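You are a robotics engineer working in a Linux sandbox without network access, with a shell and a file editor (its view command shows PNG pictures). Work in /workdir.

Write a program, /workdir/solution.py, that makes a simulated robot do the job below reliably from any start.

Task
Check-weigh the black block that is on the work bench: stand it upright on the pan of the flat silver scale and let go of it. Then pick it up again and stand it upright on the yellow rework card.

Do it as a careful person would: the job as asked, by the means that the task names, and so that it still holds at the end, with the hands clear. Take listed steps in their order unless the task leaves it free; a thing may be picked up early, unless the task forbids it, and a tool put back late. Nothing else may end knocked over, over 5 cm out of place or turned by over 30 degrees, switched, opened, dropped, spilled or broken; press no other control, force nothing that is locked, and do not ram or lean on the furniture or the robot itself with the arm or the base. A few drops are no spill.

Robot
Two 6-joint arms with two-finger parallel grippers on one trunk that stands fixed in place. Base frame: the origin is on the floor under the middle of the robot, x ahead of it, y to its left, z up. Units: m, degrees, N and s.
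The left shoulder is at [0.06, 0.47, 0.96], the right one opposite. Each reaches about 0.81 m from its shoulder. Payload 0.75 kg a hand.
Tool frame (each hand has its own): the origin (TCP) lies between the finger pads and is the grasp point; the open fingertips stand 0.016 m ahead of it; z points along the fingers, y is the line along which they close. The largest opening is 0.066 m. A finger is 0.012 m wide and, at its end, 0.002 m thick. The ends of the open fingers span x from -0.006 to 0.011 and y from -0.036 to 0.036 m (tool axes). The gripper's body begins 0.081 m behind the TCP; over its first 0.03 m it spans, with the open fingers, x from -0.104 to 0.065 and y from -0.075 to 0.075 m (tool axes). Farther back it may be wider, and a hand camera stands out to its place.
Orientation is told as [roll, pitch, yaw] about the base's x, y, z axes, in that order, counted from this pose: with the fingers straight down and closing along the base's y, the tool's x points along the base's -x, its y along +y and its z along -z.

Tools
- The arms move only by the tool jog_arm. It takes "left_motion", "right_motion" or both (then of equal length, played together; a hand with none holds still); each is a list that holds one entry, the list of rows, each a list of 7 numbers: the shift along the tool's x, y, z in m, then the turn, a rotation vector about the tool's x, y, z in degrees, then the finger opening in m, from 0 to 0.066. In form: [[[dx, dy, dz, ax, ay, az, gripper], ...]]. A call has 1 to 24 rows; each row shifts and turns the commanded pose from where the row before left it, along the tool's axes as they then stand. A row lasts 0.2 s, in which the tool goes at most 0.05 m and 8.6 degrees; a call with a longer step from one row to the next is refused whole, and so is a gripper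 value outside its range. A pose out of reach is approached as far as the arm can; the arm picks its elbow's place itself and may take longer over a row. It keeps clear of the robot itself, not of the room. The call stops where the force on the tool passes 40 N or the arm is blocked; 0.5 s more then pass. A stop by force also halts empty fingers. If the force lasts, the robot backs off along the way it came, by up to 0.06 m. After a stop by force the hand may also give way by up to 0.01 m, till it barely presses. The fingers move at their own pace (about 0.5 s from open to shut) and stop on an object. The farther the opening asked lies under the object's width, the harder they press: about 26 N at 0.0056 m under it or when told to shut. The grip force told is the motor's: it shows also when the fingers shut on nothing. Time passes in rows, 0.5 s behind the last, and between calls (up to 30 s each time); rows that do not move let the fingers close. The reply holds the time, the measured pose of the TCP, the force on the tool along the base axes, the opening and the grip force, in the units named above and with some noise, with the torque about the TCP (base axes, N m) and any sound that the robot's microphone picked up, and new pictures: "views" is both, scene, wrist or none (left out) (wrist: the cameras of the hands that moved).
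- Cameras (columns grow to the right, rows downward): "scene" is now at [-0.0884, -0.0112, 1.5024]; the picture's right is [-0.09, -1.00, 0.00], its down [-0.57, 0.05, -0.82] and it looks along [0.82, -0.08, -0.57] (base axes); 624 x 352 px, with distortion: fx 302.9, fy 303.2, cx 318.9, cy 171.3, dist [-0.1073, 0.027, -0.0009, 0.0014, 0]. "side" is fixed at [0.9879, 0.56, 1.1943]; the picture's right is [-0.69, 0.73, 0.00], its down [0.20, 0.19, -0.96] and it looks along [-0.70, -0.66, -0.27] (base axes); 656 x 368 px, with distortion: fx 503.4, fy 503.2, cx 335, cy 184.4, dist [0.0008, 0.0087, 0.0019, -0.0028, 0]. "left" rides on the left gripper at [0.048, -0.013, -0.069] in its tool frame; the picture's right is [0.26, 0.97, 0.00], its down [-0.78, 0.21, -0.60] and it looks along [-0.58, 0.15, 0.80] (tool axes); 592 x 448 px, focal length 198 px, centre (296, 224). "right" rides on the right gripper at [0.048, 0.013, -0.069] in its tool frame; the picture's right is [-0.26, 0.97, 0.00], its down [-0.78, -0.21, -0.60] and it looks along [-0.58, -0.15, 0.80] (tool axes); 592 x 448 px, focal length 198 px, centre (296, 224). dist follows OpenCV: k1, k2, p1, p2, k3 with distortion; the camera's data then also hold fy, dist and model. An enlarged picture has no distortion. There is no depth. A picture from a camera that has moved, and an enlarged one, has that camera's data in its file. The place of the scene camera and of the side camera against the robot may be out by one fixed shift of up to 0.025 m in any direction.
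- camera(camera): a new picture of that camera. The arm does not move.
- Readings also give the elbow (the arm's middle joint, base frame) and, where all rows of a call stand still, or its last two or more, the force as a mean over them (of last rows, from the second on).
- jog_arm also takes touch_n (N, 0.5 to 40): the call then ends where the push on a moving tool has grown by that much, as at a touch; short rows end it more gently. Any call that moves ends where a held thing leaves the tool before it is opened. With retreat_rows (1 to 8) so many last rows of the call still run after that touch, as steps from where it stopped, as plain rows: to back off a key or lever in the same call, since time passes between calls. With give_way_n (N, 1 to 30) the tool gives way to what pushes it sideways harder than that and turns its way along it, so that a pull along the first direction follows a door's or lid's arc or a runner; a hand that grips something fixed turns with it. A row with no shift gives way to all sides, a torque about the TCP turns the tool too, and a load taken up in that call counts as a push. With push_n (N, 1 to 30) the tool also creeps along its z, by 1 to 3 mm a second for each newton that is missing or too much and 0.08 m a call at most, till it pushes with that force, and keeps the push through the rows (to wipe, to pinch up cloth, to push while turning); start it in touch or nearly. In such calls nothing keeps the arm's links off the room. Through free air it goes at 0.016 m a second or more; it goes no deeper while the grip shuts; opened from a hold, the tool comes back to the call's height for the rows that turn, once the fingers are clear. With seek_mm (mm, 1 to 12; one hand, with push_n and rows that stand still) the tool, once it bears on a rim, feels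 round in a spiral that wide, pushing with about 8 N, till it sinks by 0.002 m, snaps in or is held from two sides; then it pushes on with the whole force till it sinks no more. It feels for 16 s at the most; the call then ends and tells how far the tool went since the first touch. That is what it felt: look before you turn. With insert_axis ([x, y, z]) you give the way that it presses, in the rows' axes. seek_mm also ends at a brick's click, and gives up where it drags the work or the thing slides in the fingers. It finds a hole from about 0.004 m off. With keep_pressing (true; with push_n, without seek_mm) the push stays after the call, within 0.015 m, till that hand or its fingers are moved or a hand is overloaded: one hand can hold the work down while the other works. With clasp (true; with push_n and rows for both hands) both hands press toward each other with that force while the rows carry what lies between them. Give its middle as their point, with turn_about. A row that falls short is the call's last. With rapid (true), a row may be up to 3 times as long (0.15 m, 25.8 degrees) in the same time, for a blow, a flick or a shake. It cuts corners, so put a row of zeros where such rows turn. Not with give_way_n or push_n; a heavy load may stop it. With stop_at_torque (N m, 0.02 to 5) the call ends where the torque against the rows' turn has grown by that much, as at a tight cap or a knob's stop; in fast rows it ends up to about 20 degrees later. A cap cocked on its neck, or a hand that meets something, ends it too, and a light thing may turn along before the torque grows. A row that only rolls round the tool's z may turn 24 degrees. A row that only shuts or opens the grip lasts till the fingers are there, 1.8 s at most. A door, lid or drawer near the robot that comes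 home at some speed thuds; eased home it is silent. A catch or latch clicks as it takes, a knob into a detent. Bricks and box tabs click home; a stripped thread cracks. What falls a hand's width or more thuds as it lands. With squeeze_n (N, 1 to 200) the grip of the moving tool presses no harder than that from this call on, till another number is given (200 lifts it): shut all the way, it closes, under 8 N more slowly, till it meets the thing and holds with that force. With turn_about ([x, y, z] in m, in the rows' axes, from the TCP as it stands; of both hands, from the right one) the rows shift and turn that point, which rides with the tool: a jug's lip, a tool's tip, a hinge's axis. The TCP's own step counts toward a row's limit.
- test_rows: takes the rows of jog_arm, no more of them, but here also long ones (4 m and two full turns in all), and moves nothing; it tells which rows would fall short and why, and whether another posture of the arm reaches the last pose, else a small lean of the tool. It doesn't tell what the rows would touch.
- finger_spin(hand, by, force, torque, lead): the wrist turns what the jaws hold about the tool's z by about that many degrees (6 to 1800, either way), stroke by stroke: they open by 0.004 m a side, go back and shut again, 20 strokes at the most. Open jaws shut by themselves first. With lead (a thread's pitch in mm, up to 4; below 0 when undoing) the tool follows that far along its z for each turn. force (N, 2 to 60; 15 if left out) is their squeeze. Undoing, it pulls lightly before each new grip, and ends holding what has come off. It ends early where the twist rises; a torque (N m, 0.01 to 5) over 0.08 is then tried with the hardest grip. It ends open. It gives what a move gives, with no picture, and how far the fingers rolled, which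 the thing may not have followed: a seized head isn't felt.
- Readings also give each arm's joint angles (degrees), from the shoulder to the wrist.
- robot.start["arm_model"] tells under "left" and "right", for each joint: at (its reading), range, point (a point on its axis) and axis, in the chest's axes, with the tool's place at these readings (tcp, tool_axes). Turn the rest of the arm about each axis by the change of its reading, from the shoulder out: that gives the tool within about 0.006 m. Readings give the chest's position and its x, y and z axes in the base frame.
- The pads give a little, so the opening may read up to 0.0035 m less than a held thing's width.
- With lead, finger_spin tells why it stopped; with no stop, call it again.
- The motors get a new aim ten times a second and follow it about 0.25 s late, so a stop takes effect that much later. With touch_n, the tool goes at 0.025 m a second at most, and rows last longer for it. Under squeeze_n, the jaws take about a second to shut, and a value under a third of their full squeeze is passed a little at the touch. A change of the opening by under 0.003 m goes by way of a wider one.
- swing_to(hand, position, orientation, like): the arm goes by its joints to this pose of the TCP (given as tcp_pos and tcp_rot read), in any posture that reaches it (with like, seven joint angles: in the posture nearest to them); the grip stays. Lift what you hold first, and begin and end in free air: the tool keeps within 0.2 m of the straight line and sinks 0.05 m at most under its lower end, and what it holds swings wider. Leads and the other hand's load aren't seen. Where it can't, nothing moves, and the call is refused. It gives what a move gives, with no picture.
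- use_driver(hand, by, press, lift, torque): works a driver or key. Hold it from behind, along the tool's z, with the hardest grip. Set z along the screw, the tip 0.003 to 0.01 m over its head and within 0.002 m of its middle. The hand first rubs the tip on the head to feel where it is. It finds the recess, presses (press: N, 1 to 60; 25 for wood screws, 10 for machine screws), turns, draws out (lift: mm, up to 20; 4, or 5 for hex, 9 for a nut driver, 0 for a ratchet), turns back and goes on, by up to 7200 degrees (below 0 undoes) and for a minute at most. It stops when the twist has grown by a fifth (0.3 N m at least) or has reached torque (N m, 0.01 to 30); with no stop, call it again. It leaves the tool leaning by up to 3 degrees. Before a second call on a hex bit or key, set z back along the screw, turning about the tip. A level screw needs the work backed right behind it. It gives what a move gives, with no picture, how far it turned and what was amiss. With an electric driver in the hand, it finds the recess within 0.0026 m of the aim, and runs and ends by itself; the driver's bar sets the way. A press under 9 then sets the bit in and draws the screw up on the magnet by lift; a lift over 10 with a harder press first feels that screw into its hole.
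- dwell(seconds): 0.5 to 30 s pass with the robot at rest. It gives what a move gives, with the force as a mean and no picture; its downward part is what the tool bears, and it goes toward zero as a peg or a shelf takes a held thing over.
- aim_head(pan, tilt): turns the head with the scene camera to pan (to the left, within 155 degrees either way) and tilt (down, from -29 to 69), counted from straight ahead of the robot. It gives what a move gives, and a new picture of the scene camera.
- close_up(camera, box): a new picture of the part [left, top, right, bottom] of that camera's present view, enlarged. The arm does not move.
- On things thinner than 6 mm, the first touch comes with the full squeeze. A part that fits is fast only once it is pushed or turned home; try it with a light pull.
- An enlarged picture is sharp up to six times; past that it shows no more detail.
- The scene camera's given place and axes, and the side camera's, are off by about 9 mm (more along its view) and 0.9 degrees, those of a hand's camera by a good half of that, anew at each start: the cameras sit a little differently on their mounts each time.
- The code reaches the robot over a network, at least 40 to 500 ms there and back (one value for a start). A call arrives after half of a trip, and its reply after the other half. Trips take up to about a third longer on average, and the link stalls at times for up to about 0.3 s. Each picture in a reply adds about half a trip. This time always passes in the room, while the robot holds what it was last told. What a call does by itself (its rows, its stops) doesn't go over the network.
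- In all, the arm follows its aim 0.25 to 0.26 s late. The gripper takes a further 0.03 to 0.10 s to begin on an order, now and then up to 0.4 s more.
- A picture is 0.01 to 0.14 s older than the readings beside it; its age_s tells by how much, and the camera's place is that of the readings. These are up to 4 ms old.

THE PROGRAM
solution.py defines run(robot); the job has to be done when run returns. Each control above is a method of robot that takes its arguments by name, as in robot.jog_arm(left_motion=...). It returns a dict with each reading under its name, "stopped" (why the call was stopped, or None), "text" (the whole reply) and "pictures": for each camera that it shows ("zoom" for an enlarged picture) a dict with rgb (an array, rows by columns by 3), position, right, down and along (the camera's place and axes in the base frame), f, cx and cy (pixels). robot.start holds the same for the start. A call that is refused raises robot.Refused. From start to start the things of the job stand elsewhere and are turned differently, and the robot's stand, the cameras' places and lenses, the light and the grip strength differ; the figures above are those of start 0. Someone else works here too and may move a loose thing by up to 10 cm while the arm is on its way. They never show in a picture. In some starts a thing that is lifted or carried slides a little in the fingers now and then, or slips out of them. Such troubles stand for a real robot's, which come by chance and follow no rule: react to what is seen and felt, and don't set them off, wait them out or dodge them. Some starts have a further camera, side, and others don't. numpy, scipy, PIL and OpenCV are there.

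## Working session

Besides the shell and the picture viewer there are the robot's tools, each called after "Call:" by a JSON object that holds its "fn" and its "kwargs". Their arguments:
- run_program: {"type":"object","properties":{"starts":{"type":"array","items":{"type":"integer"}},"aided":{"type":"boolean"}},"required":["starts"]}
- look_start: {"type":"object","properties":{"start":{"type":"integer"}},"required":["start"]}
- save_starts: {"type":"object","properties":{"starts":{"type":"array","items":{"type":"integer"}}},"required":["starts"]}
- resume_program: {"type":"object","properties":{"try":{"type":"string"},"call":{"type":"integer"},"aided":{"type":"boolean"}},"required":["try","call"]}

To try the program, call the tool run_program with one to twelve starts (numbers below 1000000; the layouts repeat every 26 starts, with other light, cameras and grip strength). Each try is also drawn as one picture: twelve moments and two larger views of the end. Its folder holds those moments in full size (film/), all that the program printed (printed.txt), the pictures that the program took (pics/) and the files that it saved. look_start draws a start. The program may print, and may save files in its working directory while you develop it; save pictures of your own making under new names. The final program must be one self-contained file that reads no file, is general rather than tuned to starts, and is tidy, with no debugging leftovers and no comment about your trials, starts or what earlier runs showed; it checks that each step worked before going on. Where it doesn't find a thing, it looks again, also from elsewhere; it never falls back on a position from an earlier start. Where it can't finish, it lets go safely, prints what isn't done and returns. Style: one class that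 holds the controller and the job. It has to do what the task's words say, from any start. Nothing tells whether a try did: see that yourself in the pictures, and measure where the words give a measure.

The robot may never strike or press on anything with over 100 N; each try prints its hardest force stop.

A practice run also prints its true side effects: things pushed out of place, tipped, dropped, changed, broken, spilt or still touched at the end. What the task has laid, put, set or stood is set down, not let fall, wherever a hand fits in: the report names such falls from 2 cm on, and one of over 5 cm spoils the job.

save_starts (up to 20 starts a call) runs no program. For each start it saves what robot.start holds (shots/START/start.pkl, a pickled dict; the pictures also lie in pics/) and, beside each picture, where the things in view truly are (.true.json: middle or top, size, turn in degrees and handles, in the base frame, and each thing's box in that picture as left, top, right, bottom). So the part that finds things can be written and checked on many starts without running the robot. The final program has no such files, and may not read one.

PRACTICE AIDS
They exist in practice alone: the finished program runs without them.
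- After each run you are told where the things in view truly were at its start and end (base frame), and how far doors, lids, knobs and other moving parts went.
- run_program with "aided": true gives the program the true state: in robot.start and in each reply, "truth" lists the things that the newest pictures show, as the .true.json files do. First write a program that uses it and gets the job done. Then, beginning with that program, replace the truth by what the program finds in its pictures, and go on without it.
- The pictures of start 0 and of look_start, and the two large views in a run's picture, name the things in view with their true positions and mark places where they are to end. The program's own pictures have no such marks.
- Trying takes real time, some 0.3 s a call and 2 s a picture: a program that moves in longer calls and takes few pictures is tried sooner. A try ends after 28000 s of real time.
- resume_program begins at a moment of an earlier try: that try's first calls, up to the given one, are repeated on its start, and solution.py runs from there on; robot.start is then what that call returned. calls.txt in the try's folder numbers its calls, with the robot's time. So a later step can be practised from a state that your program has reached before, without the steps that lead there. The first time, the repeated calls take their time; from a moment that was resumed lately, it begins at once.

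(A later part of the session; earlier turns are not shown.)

```bash
cd /workdir && cat solution.py | sed -n 1,500p
```

```text
"""Check-weigh the black block on the scale, then stand it on the rework card.

Lengths are in m, angles in degrees, all in the robot's base frame. A pose is a
pair (position, rotation matrix). A thing's origin is the middle of its foot,
or of its top face if it is flat; its x runs along its longer side. A hand's
heading is the direction in which its fingers lean away from straight down.
"""
import cv2
import numpy as np
from scipy.spatial.transform import Rotation

# The bench and the things on it.
BENCH_Z = 0.85
WORK_AREA = ((0.18, 0.76), (-0.34, 0.52))
BLOCK = np.array([0.072, 0.036, 0.096])
BLOCK_ROUNDING = 0.005
CARD = np.array([0.127, 0.076])
SCALE = np.array([0.22, 0.17])
SCALE_HEIGHT = 0.018
PAN_OFFSET = 0.018
DISPLAY = ((-0.086, 0.0), (0.024, 0.060))
TARE_BUTTON = ((-0.086, -0.055), (0.018, 0.018))

# The robot.
UP = np.array([0.0, 0.0, 1.0])
FINGERS_DOWN = np.diag([-1.0, 1.0, -1.0])
SHOULDERS = {"left": np.array([0.06, 0.47, 0.96]), "right": np.array([0.06, -0.47, 0.96])}
UPPER_ARM, ELBOW_OFFSET, FOREARM, HAND_LENGTH = 0.3059, 11.2, 0.3, 0.2
OPEN = 0.066
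FINGERTIP = np.array([[0.0135, 0.0462, -0.009], [0.0091, 0.033, 0.016],
                      [-0.0012, 0.033, 0.016], [-0.0057, 0.033, -0.009]])

# How the job is done.
PARKED = {"left": np.array([0.36, 0.45, 1.11]), "right": np.array([0.36, -0.45, 1.11])}
TRAVEL_Z = 1.06
GRIP_HEIGHT = 0.045
STAND_OFFS = (0.14, 0.09, 0.045, 0.0)
CARRY_GAP = 0.02
LEG, LEG_TURN = 0.04, 18
BUTTON_BERTH = 0.07
PAN_ROOM, CARD_ROOM = (0.06, 0.07), (0.036, 0.026)
PAN_FOOTING = (0.1, 0.1)
LEANS = np.arange(10, 60, 5)
HEADINGS = np.arange(-180, 180, 5)
EASY_REACH, FULL_REACH = 0.5, 0.6
EXTRA_CARRY = 1.2
MOST_CARRIES = 30


class CheckWeigher:
    """Finds the things with the head camera and grips by the hand cameras.

    The head camera and each arm disagree by some centimetres, so the fingers are
    guided by what their own camera sees, and the held block by where the head
    camera sees it against its goal.
    """

    def __init__(self, robot):
        self.robot = robot
        self.readings = dict(robot.start)
        self.head = robot.start["pictures"]["scene"]
        self.aims = {hand: self.tool(hand) for hand in SHOULDERS}
        self.openings = {hand: OPEN for hand in SHOULDERS}
        self.mounts = {}        # hand -> its camera's position and axes in the tool frame
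        self.shifts = {}        # hand -> a place as that arm reads it, less the same as the head sees it
        self.seen = {}          # thing -> its latest pose, as the head sees it
        self.held = None        # the held block's pose in the tool frame
        self.way = []           # the poses that the held block is being carried through
        self.failed_grips = []  # the hands and leans that have failed since the last good grip
        self.let_go = False     # the block was last set down on purpose, not lost
        self.weighed = False    # the block has stood on the pan, free of the hands

    # ------------------------------------------------------------ geometry

    @staticmethod
    def turn(yaw):
        return Rotation.from_euler("z", yaw, degrees=True).as_matrix()

    @staticmethod
    def yaw_of(axis):
        return float(np.degrees(np.arctan2(axis[1], axis[0])))

    @staticmethod
    def wrap(angle, period=360.0):
        return (angle + period / 2) % period - period / 2

    @staticmethod
    def grid(*axes):
        return np.stack(np.meshgrid(*axes, indexing="ij"), -1).reshape(-1, len(axes))

    @staticmethod
    def lies_within(position, pose, size):
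        return (np.abs((position - pose[0]) @ pose[1])[..., :2] <= np.asarray(size) / 2).all(axis=-1)

    @staticmethod
    def rounded_rectangle(size, radius, z=0.0):
        points = []
        for corner, signs in enumerate([(1, 1), (-1, 1), (-1, -1), (1, -1)]):
            centre = (np.asarray(size) / 2 - radius) * signs
            for angle in np.radians(90 * corner + np.linspace(0, 90, 4)):
                points.append([*(centre + radius * np.array([np.cos(angle), np.sin(angle)])), z])
        return np.array(points)

    @classmethod
    def block_shape(cls):
        """The block's hull: upright edges and top edges are rounded."""
        radius, rings = BLOCK_ROUNDING, [(0.0, 0.0005)]
        for angle in np.radians([0, 40, 80]):
            rings.append((radius * (1 - np.cos(angle)), BLOCK[2] - radius * (1 - np.sin(angle))))
        return np.vstack([cls.rounded_rectangle(BLOCK[:2] - 2 * inset, radius - inset, z) for inset, z in rings])

    # ------------------------------------------------------------ pictures

    @staticmethod
    def axes_of(picture):
        return np.array([picture["right"], picture["down"], picture["along"]])

    @classmethod
    def view_of(cls, picture):
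        """A picture with its camera's axes and the channels that things are told by."""
        rgb = cv2.GaussianBlur(picture["rgb"].astype(np.float32), (0, 0), 0.8)
        grey = rgb.mean(axis=2)
        pale = rgb[grey >= np.percentile(grey, 60)]
        red, green, blue = np.moveaxis(rgb / np.median(pale, axis=0), 2, 0)
        level = (red + green + blue) / 3 + 0.1
        yellow = (np.minimum(red, green) - blue) / level
        glare = np.clip(level - 0.95, 0, 0.5) * np.clip((rgb[..., 1] - 215) / 40, 0, 1)
        pale_yellow = np.where((yellow < 0.5) & (blue > 0.4), np.clip(yellow, 0, 0.3) + 0.5 * glare, 0)
        return dict(picture, axes=cls.axes_of(picture), grey=grey, pale=float(np.median(pale)),
                    yellow=np.float32(pale_yellow), green=np.float32((green - (red + blue) / 2) / level))

    @staticmethod
    def without_dark(view):
        """The view with the arms and the block masked, for things that they may hide in part."""
        dark = cv2.morphologyEx(np.uint8(view["grey"] < 0.45 * view["pale"]), cv2.MORPH_OPEN, np.ones((5, 5)))
        return dict(view, hidden=cv2.dilate(dark, np.ones((7, 7))) > 0)

    @staticmethod
    def project(view, points):
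        local = (np.asarray(points) - view["position"]) @ view["axes"].T
        return local[..., :2] / np.maximum(local[..., 2:], 0.005) * view["f"] + [view["cx"], view["cy"]]

    @staticmethod
    def on_level(view, ray, z):
        """Where a ray from the camera meets the height z."""
        return view["position"] + ray * (z - view["position"][2]) / ray[2]

    @staticmethod
    def sample(image, pixels):
        """The image's values at these pixels, NaN outside of it."""
        pixels = np.float32(pixels)
        return cv2.remap(image, pixels[..., 0], pixels[..., 1], cv2.INTER_LINEAR,
                         borderMode=cv2.BORDER_CONSTANT, borderValue=np.nan)

    @classmethod
    def outline(cls, view, parts, pose, spacing=4.0):
        """Points along the silhouettes of convex parts; their outward normals and spacing in the picture."""
        points, normals, spacings = [], [], []
        for part in parts:
            placed = pose[0] + part @ pose[1].T
            pixels = cls.project(view, placed)
            ring = cv2.convexHull(np.float32(pixels), returnPoints=False)[:, 0]
            start, end = ring, np.roll(ring, -1)
            edges = pixels[end] - pixels[start]
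            lengths = np.linalg.norm(edges, axis=1) + 1e-9
            ends = np.cumsum(lengths)
            step = max(spacing, ends[-1] / 200)
            along = np.arange(step / 2, ends[-1], step)
            i = np.searchsorted(ends, along)
            back = ((ends[i] - along) / lengths[i])[:, None]
            points.append(placed[start[i]] * back + placed[end[i]] * (1 - back))
            normals.append(edges[i, ::-1] * [1, -1] / lengths[i, None])
            spacings.append(np.full(len(i), step))
        return np.vstack(points), np.vstack(normals), np.concatenate(spacings)

    @staticmethod
    def contrast(view, channel, inner, outer):
        """How plain a step from inside a thing to outside is, from 0 to 1."""
        if channel == "yellow":
            return np.clip((outer - inner) / 0.12, 0, 1)
        if channel == "edge":
            return np.clip(np.abs(outer - inner) / (0.2 * view["pale"]), 0, 1)
        dark = np.clip(2.5 - inner / (0.3 * view["pale"]), 0, 1)
        return dark * np.clip(2 * (outer - inner) / (outer + inner + 0.1 * view["pale"]), 0, 1)

    @staticmethod
    def channel_image(view, channel):
        image = -view["yellow"] if channel == "yellow" else view["grey"]
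        return np.where(view["hidden"], np.float32(np.nan), image) if "hidden" in view else image

    @classmethod
    def scan(cls, view, parts, pose, shifts, blur):
        """The shifted pose whose silhouette best frames something dark, to within blur, and its score.

        The score is the length of outline, in pixels, that has dark inside and light outside,
        less the length that has light inside or no edge at all.
        """
        image = cls.channel_image(view, "dark")
        points, normals, lengths = cls.outline(view, parts, pose, spacing=6.0)
        gaps = np.maximum(blur * view["f"] / np.maximum((points - view["position"]) @ view["axes"][2], 0.02), 3.0)
        pixels, offsets = cls.project(view, points + shifts[:, None]), gaps[:, None] * normals
        inner, outer = cls.sample(image, pixels - offsets), cls.sample(image, pixels + offsets)
        light, blank = np.clip(5 * inner / view["pale"] - 2.8, 0, 1), np.abs(outer - inner) < 0.025 * view["pale"]
        scores = np.nan_to_num(cls.contrast(view, "dark", inner, outer) - np.maximum(light, 0.6 * blank)) @ lengths
        best = int(np.argmax(scores))
        return (pose[0] + shifts[best], pose[1]), float(scores[best])

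    @classmethod
    def best_fit(cls, view, shape, starts, slack, reaches):
        """Fit from several starts; the first one wins unless another explains more of the picture."""
        fits = [cls.fit(view, "dark", shape, pose, slack, reaches) for pose in starts]
        scores = np.array([cls.scan(view, shape, pose, np.zeros((1, 3)), 0.0)[1] for pose, _ in fits])
        scores[0] += 0.04 * abs(scores[0])
        return fits[int(np.argmax(scores))]

    @classmethod
    def nearest_edges(cls, view, channel, pixels, normals, reach):
        """For each outline point: the distance to the plainest edge along its normal, and its contrast."""
        steps = np.arange(-reach - 2.0, reach + 2.1, 0.5)
        profile = cls.sample(cls.channel_image(view, channel), pixels[:, None] + normals[:, None] * steps[:, None])
        seen = np.isfinite(profile[:, np.abs(steps) <= 3]).all(axis=1)
        plain = np.nan_to_num(cls.contrast(view, channel, profile[:, :-8], profile[:, 8:]))
        slope = np.nan_to_num(profile[:, 6:-2] - profile[:, 2:-6])
        slope = np.abs(slope) if channel == "edge" else np.maximum(slope, 0)
        steps = steps[4:-4]
        best = np.argmax(plain * np.sqrt(slope) * np.exp(-0.5 * (steps / reach) ** 2), axis=1)
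        peak = slope ** 3 * (np.abs(steps - steps[best, None]) <= 1.5) + 1e-12
        offsets = (peak * steps).sum(axis=1) / peak.sum(axis=1)
        return offsets, plain[np.arange(len(best)), best] * seen, seen

    @classmethod
    def fit(cls, view, channel, parts, pose, slack, reaches=(10, 8, 6, 4, 3, 3)):
        """Move a pose till the silhouette lies on the picture's edges.

        slack holds how far it may be off: three shifts and three turns. Returns
        the pose and the share of the visible outline that lies on an edge.
        """
        slack = np.concatenate([slack[:3], np.radians(slack[3:])])
        (position, rotation), moved, share = pose, np.zeros(6), 0.0
        for reach in reaches:
            points, normals, _ = cls.outline(view, parts, (position, rotation))
            pixels = cls.project(view, points)
            offsets, plain, seen = cls.nearest_edges(view, channel, pixels, normals, reach)
            if seen.sum() < 12:
                return pose, 0.0
            share = float(((plain > 0.25) & (np.abs(offsets) < 1.5)).sum() / seen.sum())
            nudges = [np.broadcast_to(axis, points.shape) for axis in np.eye(3)]
            nudges += [np.cross(axis, points - position) for axis in np.eye(3)]
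            slopes = np.column_stack([((cls.project(view, points + 1e-5 * nudge) - pixels) * normals).sum(axis=1)
                                      for nudge in nudges]) / 1e-5
            step = np.zeros(6)
            for _ in range(6):
                weights = 0.3 * plain / (1 + ((offsets - slopes @ step) / (0.35 * reach)) ** 2) ** 2
                step = np.linalg.solve(slopes.T * weights @ slopes + np.diag(slack ** -2),
                                       slopes.T * weights @ offsets - moved / slack ** 2)
            moved += step
            position, rotation = position + step[:3], Rotation.from_rotvec(step[3:]).as_matrix() @ rotation
        return (position, rotation), share

    @classmethod
    def top_view(cls, view, image, z, area, cell):
        """The picture as seen from straight above: rows run along x, columns along y."""
        xs, ys = (np.arange(*span, cell) for span in area)
        points = cls.grid(xs, ys, [z]).reshape(len(xs), len(ys), 3)
        return cls.sample(image, cls.project(view, points)), points

    @classmethod
    def stencil(cls, yaw, cell, centre, size, radius=0.001):
        """A top-view mask of a rounded rectangle on a thing that is turned by yaw."""
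        half = int(0.16 / cell)
        corners = (cls.rounded_rectangle(size, radius) + [*centre, 0]) @ cls.turn(yaw).T
        mask = np.zeros((2 * half + 1, 2 * half + 1), np.uint8)
        cv2.fillPoly(mask, [np.int32((corners[:, 1::-1] / cell + half) * 16)], 255, cv2.LINE_AA, 4)
        return np.float32(mask) / 255

    @staticmethod
    def mean_under(image, mask):
        return cv2.filter2D(image, -1, mask / np.abs(mask).sum(), borderType=cv2.BORDER_CONSTANT)

    @classmethod
    def best_match(cls, points, yaws, score_map):
        """The pose at the highest of the top-view scores over all yaws."""
        best = (-np.inf, None)
        for yaw in yaws:
            scores = score_map(yaw)
            at = np.unravel_index(np.argmax(scores), scores.shape)
            if scores[at] > best[0]:
                best = (float(scores[at]), (points[at], cls.turn(yaw)))
        return best

    @classmethod
    def levelled(cls, view, pose, z):
        """A fitted pose, slid along the line of sight to its known height."""
        return cls.on_level(view, pose[0] - view["position"], z), pose[1]

    @classmethod
    def find_card(cls, view, area, scale):
        """The card is told by its yellow or, where glare bleaches that, by its brightness."""
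        cell, view = 0.003, cls.without_dark(view)
        top, points = cls.top_view(view, -cls.channel_image(view, "yellow"), BENCH_Z, area, cell)
        yellow = np.nan_to_num(top) * ~cls.lies_within(points, cls.levelled(view, scale, BENCH_Z), SCALE + 0.01)
        visible = np.float32(np.isfinite(top))

        def score_map(yaw):
            face = cls.stencil(yaw, cell, (0, 0), CARD)
            border = cls.stencil(yaw, cell, (0, 0), CARD + 0.03) - face
            inside = cls.mean_under(yellow, face) / (cls.mean_under(visible, face) + 0.1)
            return inside - 1.5 * cls.mean_under(yellow, border)

        score, pose = cls.best_match(points, range(0, 180, 5), score_map)
        pose, share = cls.fit(view, "yellow", [cls.rounded_rectangle(CARD, 0.0)], pose,
                              [0.03, 0.03, 0.02, 0.5, 0.5, 10])
        return cls.levelled(view, pose, BENCH_Z) if score > 0.01 and share > 0.6 else None

    @classmethod
    def find_scale(cls, view, area):
        """The scale is told by its rim, its green display and its dark button together."""
        cell, z = 0.0025, BENCH_Z + SCALE_HEIGHT
        grey, points = cls.top_view(view, view["grey"] / view["pale"], z, area, cell)
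        lit = np.float32(np.nan_to_num(grey) > 0.35)
        grey = np.nan_to_num(grey, nan=1.0)
        dark = 1 - np.minimum(grey, 1.3)
        green = np.clip(np.nan_to_num(cls.top_view(view, view["green"], z, area, cell)[0]) / 0.05, -1, 1) * lit
        across = [cv2.Sobel(grey, -1, dy, dx) / 8 for dx, dy in ((1, 0), (0, 1))]
        clear = cv2.erode(lit, np.ones((5, 5)))

        def score_map(yaw):
            cos, sin = np.cos(np.radians(yaw)), np.sin(np.radians(yaw))
            lengthwise = np.abs(across[0] * cos + across[1] * sin)
            crosswise = np.abs(across[1] * cos - across[0] * sin)
            ridge = cv2.GaussianBlur(np.tanh((lengthwise - crosswise) / 0.02) * clear, (0, 0), 1.2)
            ends, sides = (cls.stencil(yaw, cell, (0, 0), SCALE + outer) - cls.stencil(yaw, cell, (0, 0), SCALE + inner)
                           for outer, inner in (([0.005, -0.035], [-0.005, -0.035]),
                                                ([-0.035, 0.005], [-0.035, -0.005])))
            score = cls.mean_under(ridge, ends - sides) + 0.03 * cos
            for image, (centre, size), weight in ((green, DISPLAY, 0.25), (dark, TARE_BUTTON, 0.3)):
                mark = cls.stencil(yaw, cell, centre, size, 0.006)
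                border = cls.stencil(yaw, cell, centre, np.add(size, 0.016), 0.006) - mark
                score += weight * (cls.mean_under(image, mark) - cls.mean_under(image, border))
            return score

        score, pose = cls.best_match(points, range(0, 360, 5), score_map)
        pose, share = cls.fit(cls.without_dark(view), "edge", [cls.rounded_rectangle(SCALE, 0.018)], pose,
                              [0.03, 0.03, 0.02, 0.5, 0.5, 10], reaches=(6, 5, 4, 3, 3))
        return cls.levelled(view, pose, z) if score > 0.3 and share > 0.3 else None

    @classmethod
    def rims(cls, view, block):
        """The brightness, against the bench's, a little within and a little without the block's silhouette."""
        points, normals, _ = cls.outline(view, [cls.block_shape()], block)
        gaps = normals[None] * view["f"] * BLOCK[1] / 4 / np.linalg.norm(block[0] - view["position"])
        return [cls.sample(view["grey"], cls.project(view, points) + side * gaps) / view["pale"] for side in (-1, 1)]

    @classmethod
    def find_block(cls, view, area):
        """The block's pose, standing or lying, from the dark spots of its size."""
        middle = np.array([np.mean(area[0]), np.mean(area[1]), BENCH_Z])
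        size = view["f"] * BLOCK[1] / np.linalg.norm(middle - view["position"])
        dark = np.float32(view["grey"] < 0.4 * view["pale"])
        spots = cv2.GaussianBlur(dark, (0, 0), 0.5 * size) - cv2.GaussianBlur(dark, (0, 0), 1.5 * size)
        peaks = np.argwhere((spots == cv2.dilate(spots, np.ones((15, 15)))) & (spots > 0.25))
        shifts = cls.grid(*[np.arange(-0.024, 0.025, 0.004)] * 2, [0.0])
        shape, best = [cls.block_shape()], (0.0, None)
        for row, column in sorted(peaks, key=lambda at: -spots[tuple(at)])[:5]:
            ray = np.array([column - view["cx"], row - view["cy"], view["f"]]) @ view["axes"]
            for lie, height, odds in (((0, 0), BLOCK[2], 1.0), ((0, 90), BLOCK[0], 0.7), ((90, 0), BLOCK[1], 0.8)):
                centre = cls.on_level(view, ray, BENCH_Z + height / 2)
                if not all(low <= value <= high for value, (low, high) in zip(centre, area)):
                    continue
                turns = [Rotation.from_euler("xyz", [*lie, yaw], degrees=True).as_matrix() for yaw in range(0, 180, 10)]
                guesses = [cls.scan(view, shape, (centre - rotation[:, 2] * BLOCK[2] / 2, rotation), shifts, 0.004)
                           for rotation in turns]
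                for pose, _ in sorted(guesses, key=lambda guess: -guess[1])[:6]:
                    pose, share = cls.fit(view, "dark", shape, pose, [0.03, 0.03, 0.015, 0.5, 0.5, 15])
                    inner, outer = cls.rims(view, pose)
                    framed = np.mean((inner < 0.45) & (outer > 0.55))
                    if framed > 0.5 and share > 0.4 and (share + framed) * odds > best[0]:
                        best = ((share + framed) * odds, pose)
        return best[1]

    # ------------------------------------------------------------ looking

    def face(self, pan=8, tilt=47):
        self.head = self.call("aim_head", pan=pan, tilt=tilt)["pictures"]["scene"]

    def look_at(self, area):
        """An enlarged head picture of this part of the bench and what stands on it, or None if it is out of view."""
        head = self.head
        local = (self.grid(*area, [BENCH_Z, BENCH_Z + BLOCK[2] / 2]) - head["position"]) @ self.axes_of(head).T
        lens = np.array([[head["f"], 0, head["cx"]], [0, head.get("fy", head["f"]), head["cy"]], [0, 0, 1]])
        pixels = cv2.projectPoints(local, np.zeros(3), np.zeros(3), lens,
                                   np.array(head.get("dist", np.zeros(5)), float))[0][:, 0]
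        low, high = np.clip([pixels.min(axis=0), pixels.max(axis=0)], 0, head["rgb"].shape[1::-1])
        if (high - low).min() < 20:
            return None
        box = [int(value) for value in (*low, *high)]
        return self.view_of(self.call("close_up", camera="scene", box=box)["pictures"]["zoom"])

    @staticmethod
    def around(position, radius):
        return tuple((value - radius, value + radius) for value in position[:2])

    def find(self, thing, view, area):
        if thing == "card":
            return self.find_card(view, area, self.seen["scale"])
        return self.find_scale(view, area) if thing == "scale" else self.find_block(view, area)

    def search(self, thing, area):
        view = self.look_at(area)
        return view and self.find(thing, view, area)

    def locate(self, thing):
        """Look for a thing where it last was, else all over the bench, and measure it from close up."""
        (near, far), (right, left) = WORK_AREA
        tiles = [(xs, (y - 0.24, y + 0.24)) for xs in ((near + 0.14, far + 0.04), (near - 0.04, far - 0.2))
                 for y in np.linspace(right + 0.2, left - 0.2, 3)]
        pose = self.seen.pop(thing, None)
        if pose:
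            pose = self.search(thing, self.around(pose[0], 0.16))
        for pan in (None, 25, -10):
            if pose:
                break
            if pan is not None:
                self.face(pan)
            for area in [WORK_AREA] + tiles:
                glimpse = self.search(thing, area)
                pose = glimpse and self.search(thing, self.around(glimpse[0], 0.16))
                if pose:
                    break
            if pan is not None:
                self.face()
                pose = pose and self.search(thing, self.around(pose[0], 0.16))
        if not pose:
            raise RuntimeError(f"the {thing} isn't in sight")
        if thing == "block" and self.is_standing(pose):
            pose = self.levelled(self.head, pose, BENCH_Z)
            on_scale = self.levelled(self.head, pose, BENCH_Z + SCALE_HEIGHT)
            if self.lies_within(on_scale[0], self.seen["scale"], SCALE):
                pose = on_scale
        self.seen[thing] = pose
        return pose

    @staticmethod
    def is_standing(block):
        return block[1][2, 2] > 0.9

    def goal(self, name):
        """The pose of the pan or of the card, and the patch there in which the block's middle may stand."""
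        if name == "card":
            return self.seen["card"], CARD_ROOM
        position, rotation = self.seen["scale"]
        return (position + PAN_OFFSET * rotation[:, 0], rotation), PAN_ROOM

    def bare_spots(self):
        """Places between the arms where the bench is clear enough to stand the block."""
        area, cell = ((0.2, 0.68), (-0.34, 0.36)), 0.004
        view = self.look_at(area)
        grey, points = self.top_view(view, view["grey"] / view["pale"], BENCH_Z, area, cell)
        grey = np.nan_to_num(grey)
        rough = cv2.morphologyEx(grey, cv2.MORPH_GRADIENT, np.ones((3, 3)))
        taken = (grey < 0.5) | (cv2.medianBlur(rough, 3) > 0.2)
        foot, rotation = self.seen["block"]
        behind = np.array([self.on_level(view, corner - view["position"], BENCH_Z)
                           for corner in foot + self.block_shape() @ rotation.T])
        outline = cv2.convexHull(np.int32((behind - points[0, 0])[:, 1::-1] / cell))
        taken &= cv2.dilate(cv2.fillPoly(np.zeros(taken.shape, np.uint8), [outline], 1), np.ones((7, 7))) == 0
        for thing, size in (("scale", SCALE), ("card", CARD)):
            taken |= self.lies_within(points, self.seen[thing], size + 0.02)
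        room = cv2.distanceTransform(np.pad(np.uint8(~taken), 1), cv2.DIST_L2, 5)[1:-1, 1:-1] * cell
        points, room = points[::5, ::5].reshape(-1, 3), room[::5, ::5].ravel()
        return points[room > 0.06], room[room > 0.06]

    def calibrate(self, hand):
        """Find where a hand's camera sits, from its own fingertips against the bench."""
        fingers, span = [FINGERTIP, FINGERTIP * [1, -1, 1]], np.arange(-0.014, 0.015, 0.002)
        best = 0.4
        for inward in (0.0, 0.1, 0.2):
            if inward:
                self.move(hand, (PARKED[hand] + [0.03, -inward * np.sign(PARKED[hand][1]), 0], FINGERS_DOWN))
            view = self.view_of(self.call("camera", camera=hand)["pictures"][hand])
            pose, _ = self.scan(view, fingers, self.tool(hand), self.grid(span, span, span), 0.0012)
            (position, rotation), share = self.fit(view, "dark", fingers, pose, [0.01] * 3 + [0.5] * 3, (6, 5, 4, 3, 3))
            if share > best:
                best, self.mounts[hand] = share, ((view["position"] - position) @ rotation, view["axes"] @ rotation)
            if share > 0.55:
                break
        if hand not in self.mounts:
            raise RuntimeError(f"the {hand} camera doesn't show its fingertips")

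    def hand_view(self, hand):
        """A hand camera's picture in the tool frame, with the fingers masked."""
        view = self.view_of(self.call("camera", camera=hand)["pictures"][hand])
        view["position"], view["axes"] = self.mounts[hand]
        finger = FINGERTIP + [0, (self.width(hand) - OPEN) / 2, 0]
        finger[[0, 3]] += 1.6 * (finger[[0, 3]] - finger[[1, 2]])
        hidden = np.zeros(view["grey"].shape, np.uint8)
        for side in (1, -1):
            cv2.fillPoly(hidden, [np.int32(self.project(view, finger * [1, side, 1]))], 1)
        view["hidden"] = cv2.dilate(hidden, np.ones((7, 7))) > 0
        return view
```

```bash
cd /workdir && cat solution.py | sed -n 500,980p
```

```text
        return view

    def block_by_hand(self, hand, expected, radius, turn_slack):
        """The block's pose as this arm reads it, near where it is expected; a wide search also tries other turns."""
        view, shape, span = self.hand_view(hand), [self.block_shape()], np.arange(-radius, radius + 1e-4, 0.004)
        position, rotation = self.tool(hand)
        view.update(position=position + rotation @ view["position"], axes=view["axes"] @ rotation.T)
        heights, yaws = ([-0.015, 0, 0.015], [-60, -30, 30, 60, 90]) if radius > 0.02 else ([0.0], [])
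        rough, _ = self.scan(view, shape, expected, self.grid(span, span, heights), 0.004)
        fine, _ = self.scan(view, shape, rough, self.grid(*[np.arange(-0.004, 0.005, 0.002)] * 3), 0.0015)
        starts = [expected, rough, fine] + [(fine[0], self.turn(yaw) @ fine[1]) for yaw in yaws]
        slack, reaches = [0.02, 0.02, 0.012] + [turn_slack] * 3, (14, 12, 10, 8, 6, 4, 3, 3)
        pose, share = self.best_fit(view, shape, starts, slack, reaches)
        if share < 0.5 or abs(self.yaw_of(pose[1][:, 0] @ expected[1])) > 25:
            raise RuntimeError(f"the block doesn't stand as the {hand} hand expects it")
        return pose

    @classmethod
    def block_in_fingers(cls, view, before):
        """The held block's pose in the tool frame; it can only slide and turn in the plane of the pads."""
        shape, slack, reaches = [cls.block_shape()], [0.006, 0.002, 0.006, 1, 3, 1], (10, 8, 6, 4, 3, 3)
        shifts = cls.grid(np.arange(-0.016, 0.017, 0.002), [-0.001, 0.001], np.arange(-0.003, 0.004, 0.002))
        turns = Rotation.from_euler("y", np.arange(-16, 17, 4)[:, None], degrees=True).as_matrix()
        starts = [before]
        for slide in np.arange(-0.008, 0.05, 0.008):
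            position = before[0] - slide * before[1][:, 2]
            starts.append(max((cls.scan(view, shape, (turn @ position, turn @ before[1]), shifts @ before[1].T, 0.0015)
                               for turn in turns), key=lambda guess: guess[1])[0])
        return cls.best_fit(view, shape, starts, slack, reaches)[0]

    def check_grip(self, hand):
        """Look how the block sits in the fingers now."""
        if not self.holds_block(hand):
            raise RuntimeError(f"the block has slipped out of the {hand} hand")
        view = self.hand_view(hand)
        position, rotation = self.block_in_fingers(view, self.held)
        lean = np.arctan2(rotation[0, 2], -rotation[2, 2])
        pose = (position * [1, 0, 1], self.hand_rotation(0, -np.degrees(lean)).T)
        if np.linalg.norm(pose[0] - self.held[0]) > 0.005 or np.linalg.norm(pose[1] - self.held[1]) > 0.09:
            self.held = pose

    def shift_of(self, hand):
        """An arm's disagreement with the head; till it is measured, the other arm's stands in."""
        return self.shifts.get(hand, next(iter(self.shifts.values()), np.zeros(3)))

    def held_block(self, hand):
        """The held block's pose, as the head would see it."""
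        position, rotation = self.tool(hand)
        return position + rotation @ self.held[0] - self.shifts[hand], rotation @ self.held[1]

    def sight_held_block(self, hand, view):
        """Tie the arm's readings to where the head sees the foot of the held block."""
        expected, span = self.held_block(hand), np.arange(-0.03, 0.031, 0.003)
        foot = [np.vstack([self.rounded_rectangle(BLOCK[:2], BLOCK_ROUNDING, z) for z in (0.0, 0.035)])]
        pose, _ = self.scan(view, foot, expected, self.grid(span, span, [0.0]), 0.003)
        pose, share = self.fit(view, "dark", foot, pose, [0.02, 0.02, 0.01, 2, 2, 5])
        if share > 0.35:
            self.shifts[hand] = self.shifts[hand] + expected[0] - self.levelled(view, pose, expected[0][2])[0]

    def check_block_unmoved(self, hand, block):
        """Make sure that the block, as a hand finds it, is still where the head saw it.

        Else its move would pass for the disagreement of head and arm. It has moved if the two
        disagree by more than they can, or if the bench now shows where it was.
        """
        seen = self.seen["block"]
        disagreement = np.hypot(*(block[0] - seen[0] - self.shift_of(hand))[:2])
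        inner, _ = self.rims(self.look_at(self.around(seen[0], 0.16)), seen)
        if disagreement > (0.03 if self.shifts else 0.045) or np.mean(inner > 0.65) > 0.08:
            raise RuntimeError("the block seems to have been moved")

    def check_in_place(self, thing):
        """Make sure that the scale or the card, as far as the arm leaves it in view, is where it was."""
        channel, shape = (("yellow", self.rounded_rectangle(CARD, 0.0)) if thing == "card"
                          else ("edge", self.rounded_rectangle(SCALE, 0.018)))
        before, area = self.seen[thing], self.around(self.seen[thing][0], 0.16)
        view = self.look_at(area)
        masked = self.without_dark(view)
        slack, reaches = [0.005, 0.005, 0.01, 0.5, 0.5, 2], (6, 4, 3, 3)
        share = self.fit(masked, channel, [shape], before, slack, reaches)[1]
        found = self.find(thing, view, area) if share < 0.6 else None
        if found and np.linalg.norm(found[0] - before[0]) > 0.015:
            if self.fit(masked, channel, [shape], found, slack, reaches)[1] > share + 0.15:
                self.seen[thing] = found
                raise RuntimeError(f"the {thing} has been moved")
        return view
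    # ------------------------------------------------------------ moving

    def call(self, name, **arguments):
        try:
            reply = getattr(self.robot, name)(**arguments)
        except self.robot.Refused as refusal:
            raise RuntimeError(f"{name} was refused ({refusal})") from None
        self.readings.update(reply)
        return reply

    @staticmethod
    def attempt(step, *arguments, tries=1):
        """Whether a step went through within so many tries; what went wrong is told."""
        for _ in range(tries):
            try:
                step(*arguments)
                return True
            except RuntimeError as trouble:
                print(trouble)
        return False

    def tool(self, hand):
        turn = Rotation.from_euler("xyz", self.readings[f"{hand}_tcp_rot"], degrees=True).as_matrix()
        return np.array(self.readings[f"{hand}_tcp_pos"], float), turn @ FINGERS_DOWN

    def width(self, hand):
        return self.readings[f"{hand}_grip_width"]

    def holds_block(self, hand):
        return self.openings[hand] == 0 and self.width(hand) > BLOCK[1] - 0.008

    @staticmethod
    def hand_rotation(heading, lean):
        heading, lean = np.broadcast_arrays(heading, lean)
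        turns = Rotation.from_euler("ZY", np.column_stack([heading.ravel(), -lean.ravel()]), degrees=True)
        return turns.as_matrix().reshape(heading.shape + (3, 3)) @ FINGERS_DOWN

    def move(self, hand, *poses, pace=0.04):
        """Lead the commanded pose straight through these poses, easing in and out of each leg."""
        rows = []
        for position, rotation in poses:
            start, turned = self.aims[hand]
            turn = Rotation.from_matrix(turned.T @ rotation).as_rotvec(degrees=True)
            count = int(np.ceil(max(np.linalg.norm(position - start) / pace, np.linalg.norm(turn) / 8, 0.01) * 1.3))
            shares = np.minimum(np.minimum(np.arange(count), np.arange(count)[::-1]) + 1.0, max(count / 8, 1))
            for share in shares / shares.sum():
                step = share * np.concatenate([(position - start) @ turned, turn])
                rows.append([*step.tolist(), self.openings[hand]])
                turned = turned @ Rotation.from_rotvec(share * turn, degrees=True).as_matrix()
            self.aims[hand] = (np.array(position), rotation)
        try:
            for first in range(0, len(rows), 24):
                stopped = self.call("jog_arm", **{f"{hand}_motion": [rows[first:first + 24]]})["stopped"]
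                if stopped:
                    raise RuntimeError(f"the {hand} arm was stopped ({stopped})")
        except RuntimeError:
            self.aims[hand] = self.tool(hand)
            raise

    def set_fingers(self, hand, opening):
        self.openings[hand] = opening
        self.move(hand, self.aims[hand], self.aims[hand])
        if self.width(hand) < opening - 0.008:
            raise RuntimeError(f"the {hand} hand hasn't opened")

    def nudge(self, hand, pose, pace=0.012):
        """Move by what is missing to this pose, which carries the soft arm's sag along."""
        (position, rotation), (aim, aimed) = self.tool(hand), self.aims[hand]
        aim = pose[0] + np.clip(aim - position, -0.04, [0.04, 0.04, 0.05])
        if self.stretch(hand, aim, pose[1]) > max(FULL_REACH, self.stretch(hand, *self.aims[hand])):
            raise RuntimeError(f"the {hand} arm can't reach that far")
        lag = np.clip(Rotation.from_matrix(aimed @ rotation.T).as_rotvec(degrees=True), -4, 4)
        self.move(hand, (aim, Rotation.from_rotvec(lag, degrees=True).as_matrix() @ pose[1]), pace=pace)

    def heading_of(self, rotation):
        return self.yaw_of(rotation[:, 1]) - 90

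    def turn_between(self, hand, position, first, second):
        """The turn from one heading to another, going round by the side that faces away from the shoulder."""
        outward = self.yaw_of(position - SHOULDERS[hand])
        return self.wrap(second - outward) - self.wrap(first - outward)

    def travel(self, hand, pose):
        """Take the empty hand to a pose, above everything that stands on the bench."""
        (start, turned), (end, rotation) = self.aims[hand], pose
        high_start, high_end = (np.array([*p[:2], max(p[2], TRAVEL_Z)]) for p in (start, end))
        middle = (high_start + high_end) / 2
        half = self.turn(self.turn_between(hand, middle, self.heading_of(turned), self.heading_of(rotation)) / 2)
        halfway = Rotation.from_matrix([half @ turned, half.T @ rotation]).mean().as_matrix()
        self.move(hand, (high_start, turned), (middle, halfway), (high_end, rotation), pose)

    def withdraw(self, hand):
        """Draw the fingers up and back off the block, keeping it midway between them."""
        position, rotation = self.tool(hand)
        away = (UP - rotation[:, 2]) / np.linalg.norm(UP - rotation[:, 2])
        for distance in (0.02, 0.045, 0.075, 0.11):
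            self.nudge(hand, (position + distance * away, rotation))

    def park(self, hand):
        """Take the open hand out of the head's view; the swing makes its commanded pose exactly known."""
        self.openings[hand] = OPEN
        self.travel(hand, (PARKED[hand], FINGERS_DOWN))
        try:
            self.call("swing_to", hand=hand, position=PARKED[hand].tolist(), orientation=[0, 0, 0],
                      like=[4, -10, 0, 92, 0, 98, 4])
        except RuntimeError:
            self.aims[hand] = self.tool(hand)

    # ------------------------------------------------------------ planning

    @staticmethod
    def stretch(hand, position, rotation):
        """The distance from the shoulder to the wrist."""
        return np.linalg.norm(position - HAND_LENGTH * rotation[..., 2] - SHOULDERS[hand], axis=-1)

    @staticmethod
    def strain(hand, position, rotation):
        """How awkward a pose is for the arm; infinite near its limits or with its wrist straight."""
        wrist = position - HAND_LENGTH * rotation[..., 2] - SHOULDERS[hand]
        stretch, level = np.linalg.norm(wrist, axis=-1), np.hypot(wrist[..., 0], wrist[..., 1])
        at_shoulder, at_wrist = (np.arccos(np.clip((a ** 2 + stretch ** 2 - b ** 2) / (2 * a * stretch), -1, 1))
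                                 for a, b in ((UPPER_ARM, FOREARM), (FOREARM, UPPER_ARM)))
        rise = np.arctan2(wrist[..., 2], level)
        shoulder = 90 - np.degrees(rise + at_shoulder) - ELBOW_OFFSET
        outward, slope = wrist * [1, 1, 0] / level[..., None], (rise - at_wrist)[..., None]
        forearm, under = outward * np.cos(slope) + UP * np.sin(slope), outward * np.sin(slope) - UP * np.cos(slope)
        x, y, z = (rotation[..., axis] for axis in range(3))
        bend = np.degrees(np.arccos(np.clip(np.vecdot(forearm, z), -1, 1)))
        twist = np.degrees(np.arctan2(np.vecdot(np.cross(UP, outward), z), np.vecdot(under, z)))
        roll = np.degrees(np.arctan2(np.vecdot(forearm, y), -np.vecdot(forearm, x)))
        possible = ((stretch < FULL_REACH - 0.01) & (level > 0.15) & (shoulder < 68) & (bend > 10) & (bend < 118)
                    & (np.abs(twist) < 110) & (np.abs(roll) < 160))
        far, straight = np.maximum(stretch - EASY_REACH, 0) / 0.04, np.maximum(30 - bend, 0) / 20
        return np.where(possible, far ** 3 + straight ** 2 + (twist / 90) ** 2, np.inf)

    def grip_costs(self, hand, feet, headings):
        """The cost of holding the block at these places, by place, heading and lean."""
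        grips = (np.atleast_2d(feet) + self.shift_of(hand) + GRIP_HEIGHT * UP)[:, None, None]
        headings = np.asarray(headings)[:, None]
        rotation = self.hand_rotation(headings, LEANS)
        away = grips - STAND_OFFS[0] * rotation[..., 2]
        above = away + np.maximum(TRAVEL_Z - away[..., 2:], 0) * UP
        strain = sum(weight * self.strain(hand, position, rotation) for position, weight in
                     ((grips, 0.4), (grips + 0.05 * UP, 0.4), (away, 0.1), (above, 0.1)))
        backward = (np.maximum(np.abs(self.wrap(headings)) - 85, 0) / 25) ** 2
        return strain + backward + ((LEANS - 30) / 35) ** 2

    def plan(self, name):
        """The next carry toward a goal: straight there, or to a bare spot where a better grip is to be had.

        Returns the hand, its lean, its headings at both ends, and the bare spot or None.
        """
        (foot, rotation), ((goal, goal_rotation), _) = self.seen["block"], self.goal(name)
        grips = self.yaw_of(rotation[:, 0]) + np.array([0, 180])
        askew = np.abs(self.wrap(HEADINGS - self.yaw_of(goal_rotation[:, 0]), 180))[:, None]
        askew = 1.5 * np.minimum(askew / 45, 1) ** 2 * (name == "card")
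        picks = {hand: self.grip_costs(hand, foot, grips)[0] for hand in SHOULDERS}
        for hand, lean in self.failed_grips:
            picks[hand] += np.abs(LEANS - lean) <= 5
        places = {hand: self.grip_costs(hand, goal, HEADINGS)[0] + askew for hand in SHOULDERS}
        options = []
        for hand in SHOULDERS:
            costs = picks[hand][:, None] + places[hand]
            grip, heading, lean = np.unravel_index(np.argmin(costs), costs.shape)
            options.append((costs.min(), (hand, LEANS[lean], grips[grip], HEADINGS[heading], None)))
        if min(cost for cost, _ in options) > EXTRA_CARRY:
            spots, room = self.bare_spots()
            rests = {hand: self.grip_costs(hand, spots, HEADINGS) for hand in SHOULDERS}
            onward = np.min([(rests[hand] + places[hand].min(axis=0)).min(axis=2) for hand in SHOULDERS], axis=0)
            onward = np.minimum(onward, np.roll(onward, len(HEADINGS) // 2, axis=1))
            cramped = (np.maximum(0.1 - room, 0) / 0.04) ** 2
            onward += (EXTRA_CARRY + cramped + 2 * np.linalg.norm(spots - foot, axis=1))[:, None]
            for hand in SHOULDERS if len(spots) else ():
                costs = picks[hand][:, None, None] + rests[hand] + onward[..., None]
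                grip, spot, heading, lean = np.unravel_index(np.argmin(costs), costs.shape)
                options.append((costs.min(), (hand, LEANS[lean], grips[grip], HEADINGS[heading], spots[spot])))
        cost, carry = min(options, key=lambda option: option[0])
        if not np.isfinite(cost):
            raise RuntimeError(f"no arm can bring the block to the {name}")
        return carry

    def route(self, hand, goal, heading):
        """Poses for the held block, a short leg apart, just clear of what is under it and round the tare button."""
        (start, rotation), scale = self.held_block(hand), self.seen["scale"]
        turn = self.turn_between(hand, (start + goal) / 2, self.heading_of(self.tool(hand)[1]), heading)
        corners = np.array([start, goal]) * [1, 1, 0]
        button = (scale[0] + scale[1][:, :2] @ TARE_BUTTON[0]) * [1, 1, 0]
        length = np.linalg.norm(corners[1] - corners[0]) + 1e-9
        ahead = (corners[1] - corners[0]) / length
        aside = np.cross(UP, ahead)
        if 0 < (button - corners[0]) @ ahead < length and abs((button - corners[0]) @ aside) < BUTTON_BERTH:
            def cost(corner):
                pose = self.holding_pose(corner + goal * UP, self.turn(turn / 2) @ rotation, hand)
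                return np.linalg.norm(corners - corner, axis=1).sum() + 10 * max(self.stretch(hand, *pose) - 0.55, 0)

            detour = min((button + side * BUTTON_BERTH * aside for side in (1, -1)), key=cost)
            corners = np.insert(corners, 1, detour, axis=0)
        marks = np.cumsum([0, *np.linalg.norm(np.diff(corners, axis=0), axis=1)])
        shares = np.linspace(0, 1, 2 + int(max(marks[-1] / LEG, abs(turn) / LEG_TURN)))
        feet = np.column_stack([np.interp(shares * marks[-1], marks, values) for values in corners.T])
        near_scale = self.lies_within(feet, scale, SCALE + 2 * (LEG + 0.05))
        feet[:, 2] = BENCH_Z + SCALE_HEIGHT * near_scale + CARRY_GAP
        return [(foot, self.turn(share * turn) @ rotation) for foot, share in zip(feet, shares)]

    def footing(self, foot):
        """The height at which the block could stand safely at this place, or None."""
        if self.lies_within(foot, self.goal("pan")[0], PAN_FOOTING):
            return BENCH_Z + SCALE_HEIGHT
        if self.lies_within(foot, self.seen["block"], (0.024, 0.024)):
            return self.seen["block"][0][2]
        too_early = not self.weighed and self.lies_within(foot, self.seen["card"], CARD + 0.08)
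        over_rim = foot[2] > BENCH_Z + SCALE_HEIGHT / 3 and self.lies_within(foot, self.seen["scale"], SCALE + 0.11)
        return None if too_early or over_rim else BENCH_Z

    # ------------------------------------------------------------ the job

    def pick(self, hand, lean, heading):
        """Close in along the fingers, looking at each step, grip the block across its thickness and lift it."""
        if hand not in self.mounts:
            self.calibrate(hand)
        foot = self.seen["block"][0]
        block = (foot + self.shift_of(hand), self.turn(heading))
        in_block = self.hand_rotation(0, lean)

        def grip(stand_off):
            rotation = block[1] @ in_block
            return block[0] + GRIP_HEIGHT * block[1][:, 2] - stand_off * rotation[:, 2], rotation

        self.travel(hand, grip(STAND_OFFS[0]))
        block = self.block_by_hand(hand, block, 0.064, 4.0)
        for stand_off in STAND_OFFS[1:]:
            for _ in range(5):
                self.nudge(hand, grip(stand_off))
                block = self.block_by_hand(hand, block, 0.012, 3.0 if stand_off > 0.05 else 0.7)
                miss = np.abs((grip(stand_off)[0] - self.tool(hand)[0]) @ block[1])
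                if miss[1] < (0.004 if stand_off else 0.003) and miss.max() < (0.012 if stand_off else 0.006):
                    break
            if miss[1] > 0.008 or miss.max() > 0.02:
                raise RuntimeError(f"the {hand} hand can't be lined up with the block")
        if not self.failed_grips:
            self.check_block_unmoved(hand, block)
        self.shifts[hand] = block[0] - foot
        self.let_go = False
        self.attempt(self.set_fingers, hand, 0.0, tries=2)
        if not self.holds_block(hand):
            raise RuntimeError(f"the {hand} hand has missed the block")
        position, rotation = self.tool(hand)
        self.held = ((block[0] - position) @ rotation * [1, 0, 1], in_block.T)
        self.lift(hand)

    def lift(self, hand):
        """Raise the commanded pose till the hand follows; load and friction hold it back at first."""
        start = self.tool(hand)[0][2]
        for _ in range(7):
            self.move(hand, (self.aims[hand][0] + 0.009 * UP, self.aims[hand][1]), pace=0.006)
            if self.tool(hand)[0][2] > start + 0.008:
                return
        raise RuntimeError(f"the {hand} arm can't lift the block")

    def holding_pose(self, foot, rotation, hand):
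        """The tool's pose that puts the held block's foot at a place that the head sees."""
        rotation = rotation @ self.held[1].T
        return foot + self.shifts[hand] - rotation @ self.held[0], rotation

    def has_slid(self):
        """Whether the block sits so far from where it was gripped that it needs a new grip."""
        along, _, height = -self.held[0] @ self.held[1]
        return height > BLOCK[2] - 0.03 or abs(along) > 0.02

    def bring(self, hand, pose, tolerance=0.02):
        """Move the held block to a pose, looking after each try whether it has slid."""
        for _ in range(5):
            self.nudge(hand, self.holding_pose(*pose, hand))
            self.check_grip(hand)
            foot = self.held_block(hand)[0]
            miss = foot - pose[0]
            there = np.hypot(*miss[:2]) < tolerance and -0.007 < miss[2] < 0.012
            if there or (self.has_slid() and self.footing(foot)):
                return
        if miss[2] < -0.014:
            raise RuntimeError(f"the {hand} arm can't keep the block up")

    def carry(self, hand, name, heading, spot):
        """Take the gripped block to its goal, or to a bare spot, and stand it there."""
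        def advance(pose, tolerance):
            self.bring(hand, pose, tolerance)
            if self.has_slid():
                raise RuntimeError(f"the block has slid in the {hand} hand")

        foot = self.goal(name)[0][0] if spot is None else spot
        self.check_in_place("scale")
        self.way = self.route(hand, foot, heading)
        for pose in self.way:
            advance(pose, 0.02)
        rotation = self.way[-1][1]
        for _ in range(3 if spot is None else 0):
            advance((foot + 0.015 * UP, rotation), 0.005)
            self.sight_held_block(hand, self.check_in_place("card" if name == "card" else "scale"))
            if np.hypot(*(self.held_block(hand)[0] - foot)[:2]) < 0.007:
                break
        self.set_down(hand, (foot, rotation))

    def set_down(self, hand, block):
        """Go down in short steps till the block stands, so that the arm stalls or feels it, and let go."""
        position = self.holding_pose(*block, hand)[0]

        def shift(by):
            self.move(hand, (self.aims[hand][0] + by, self.aims[hand][1]), pace=0.005)

        stalled, least = 0, np.inf
        for _ in range(30):
            before = self.tool(hand)[0]
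            correction = np.clip(position - before, -0.004, 0.004) * [0.6, 0.6, 0] * (before[2] > position[2] + 0.004)
            self.attempt(shift, correction - 0.005 * UP)
            height, push = self.tool(hand)[0][2], self.readings[f"{hand}_ft_force"][2]
            stalled = stalled + 1 if before[2] - height < 0.0015 and height > self.aims[hand][0][2] + 0.004 else 0
            least = min(least, max(push, 4.0))
            if (stalled >= (2 if height < position[2] + 0.008 else 4) or push > min(least + 12, 26)
                    or height < position[2] - 0.025):
                break
        self.attempt(shift, 0.006 * UP)
        self.let_go = self.holds_block(hand)
        self.attempt(self.set_fingers, hand, OPEN, tries=3)
        self.seen["block"] = block

    def put_by(self, hand):
        """Stand the held block down on the nearest safe footing along its way, ahead or behind."""
        if self.way and self.holds_block(hand):
            self.attempt(self.check_grip, hand)
            here = int(np.argmin([np.linalg.norm(foot - self.held_block(hand)[0]) for foot, _ in self.way]))
            for pose in min(self.way[here::-1], self.way[here:], key=self.legs_to_footing):
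                if self.holds_block(hand) and not self.footing(self.held_block(hand)[0]):
                    self.attempt(self.bring, hand, pose, 0.012)
        if self.holds_block(hand):
            foot, rotation = self.held_block(hand)
            self.set_down(hand, (np.array([*foot[:2], self.footing(foot) or foot[2]]), rotation))

    def legs_to_footing(self, way):
        return next((leg for leg, (foot, _) in enumerate(way) if leg and self.footing(foot)), np.inf)

    def clear(self, hand):
        """Whatever has happened: leave the block standing if it is still held, and take the hand away."""
        self.put_by(hand)
        self.held, self.way = None, []
        self.attempt(self.withdraw, hand, tries=2)
        self.attempt(self.park, hand, tries=3)

    def stands_on(self, name):
        block, (pose, room) = self.seen["block"], self.goal(name)
        return self.is_standing(block) and bool(self.lies_within(block[0], pose, room))

    def work(self):
        """Look, carry the block one stage on, and look again, till it has stood on the pan and stands on the card."""
        for hand in SHOULDERS:
            self.attempt(self.park, hand, tries=3)
        self.face()
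        for _ in range(MOST_CARRIES):
            for thing in ("scale", "block", "card"):
                self.locate(thing)
            if self.let_go and self.weighed and self.stands_on("card"):
                return
            self.weighed |= self.let_go and self.stands_on("pan")
            name = "card" if self.weighed else "pan"
            if not self.is_standing(self.seen["block"]):
                raise RuntimeError("the block has fallen over")
            hand, lean, grip_heading, heading, spot = self.plan(name)
            if self.attempt(self.pick, hand, lean, grip_heading):
                self.failed_grips = []
                self.attempt(self.carry, hand, name, heading, spot)
            else:
                self.failed_grips.append((hand, lean))
            self.clear(hand)
        raise RuntimeError("too many tries have failed")

    def run(self):
        try:
            self.work()
        except RuntimeError as trouble:
            missing = "put on the rework card" if self.weighed else "weighed, nor put on the rework card"
            print(f"Not done: the block hasn't been {missing}, because {trouble}.")
        else:
            print("Done: the block was stood on the scale and now stands on the rework card.")


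def run(robot):
    CheckWeigher(robot).run()
```

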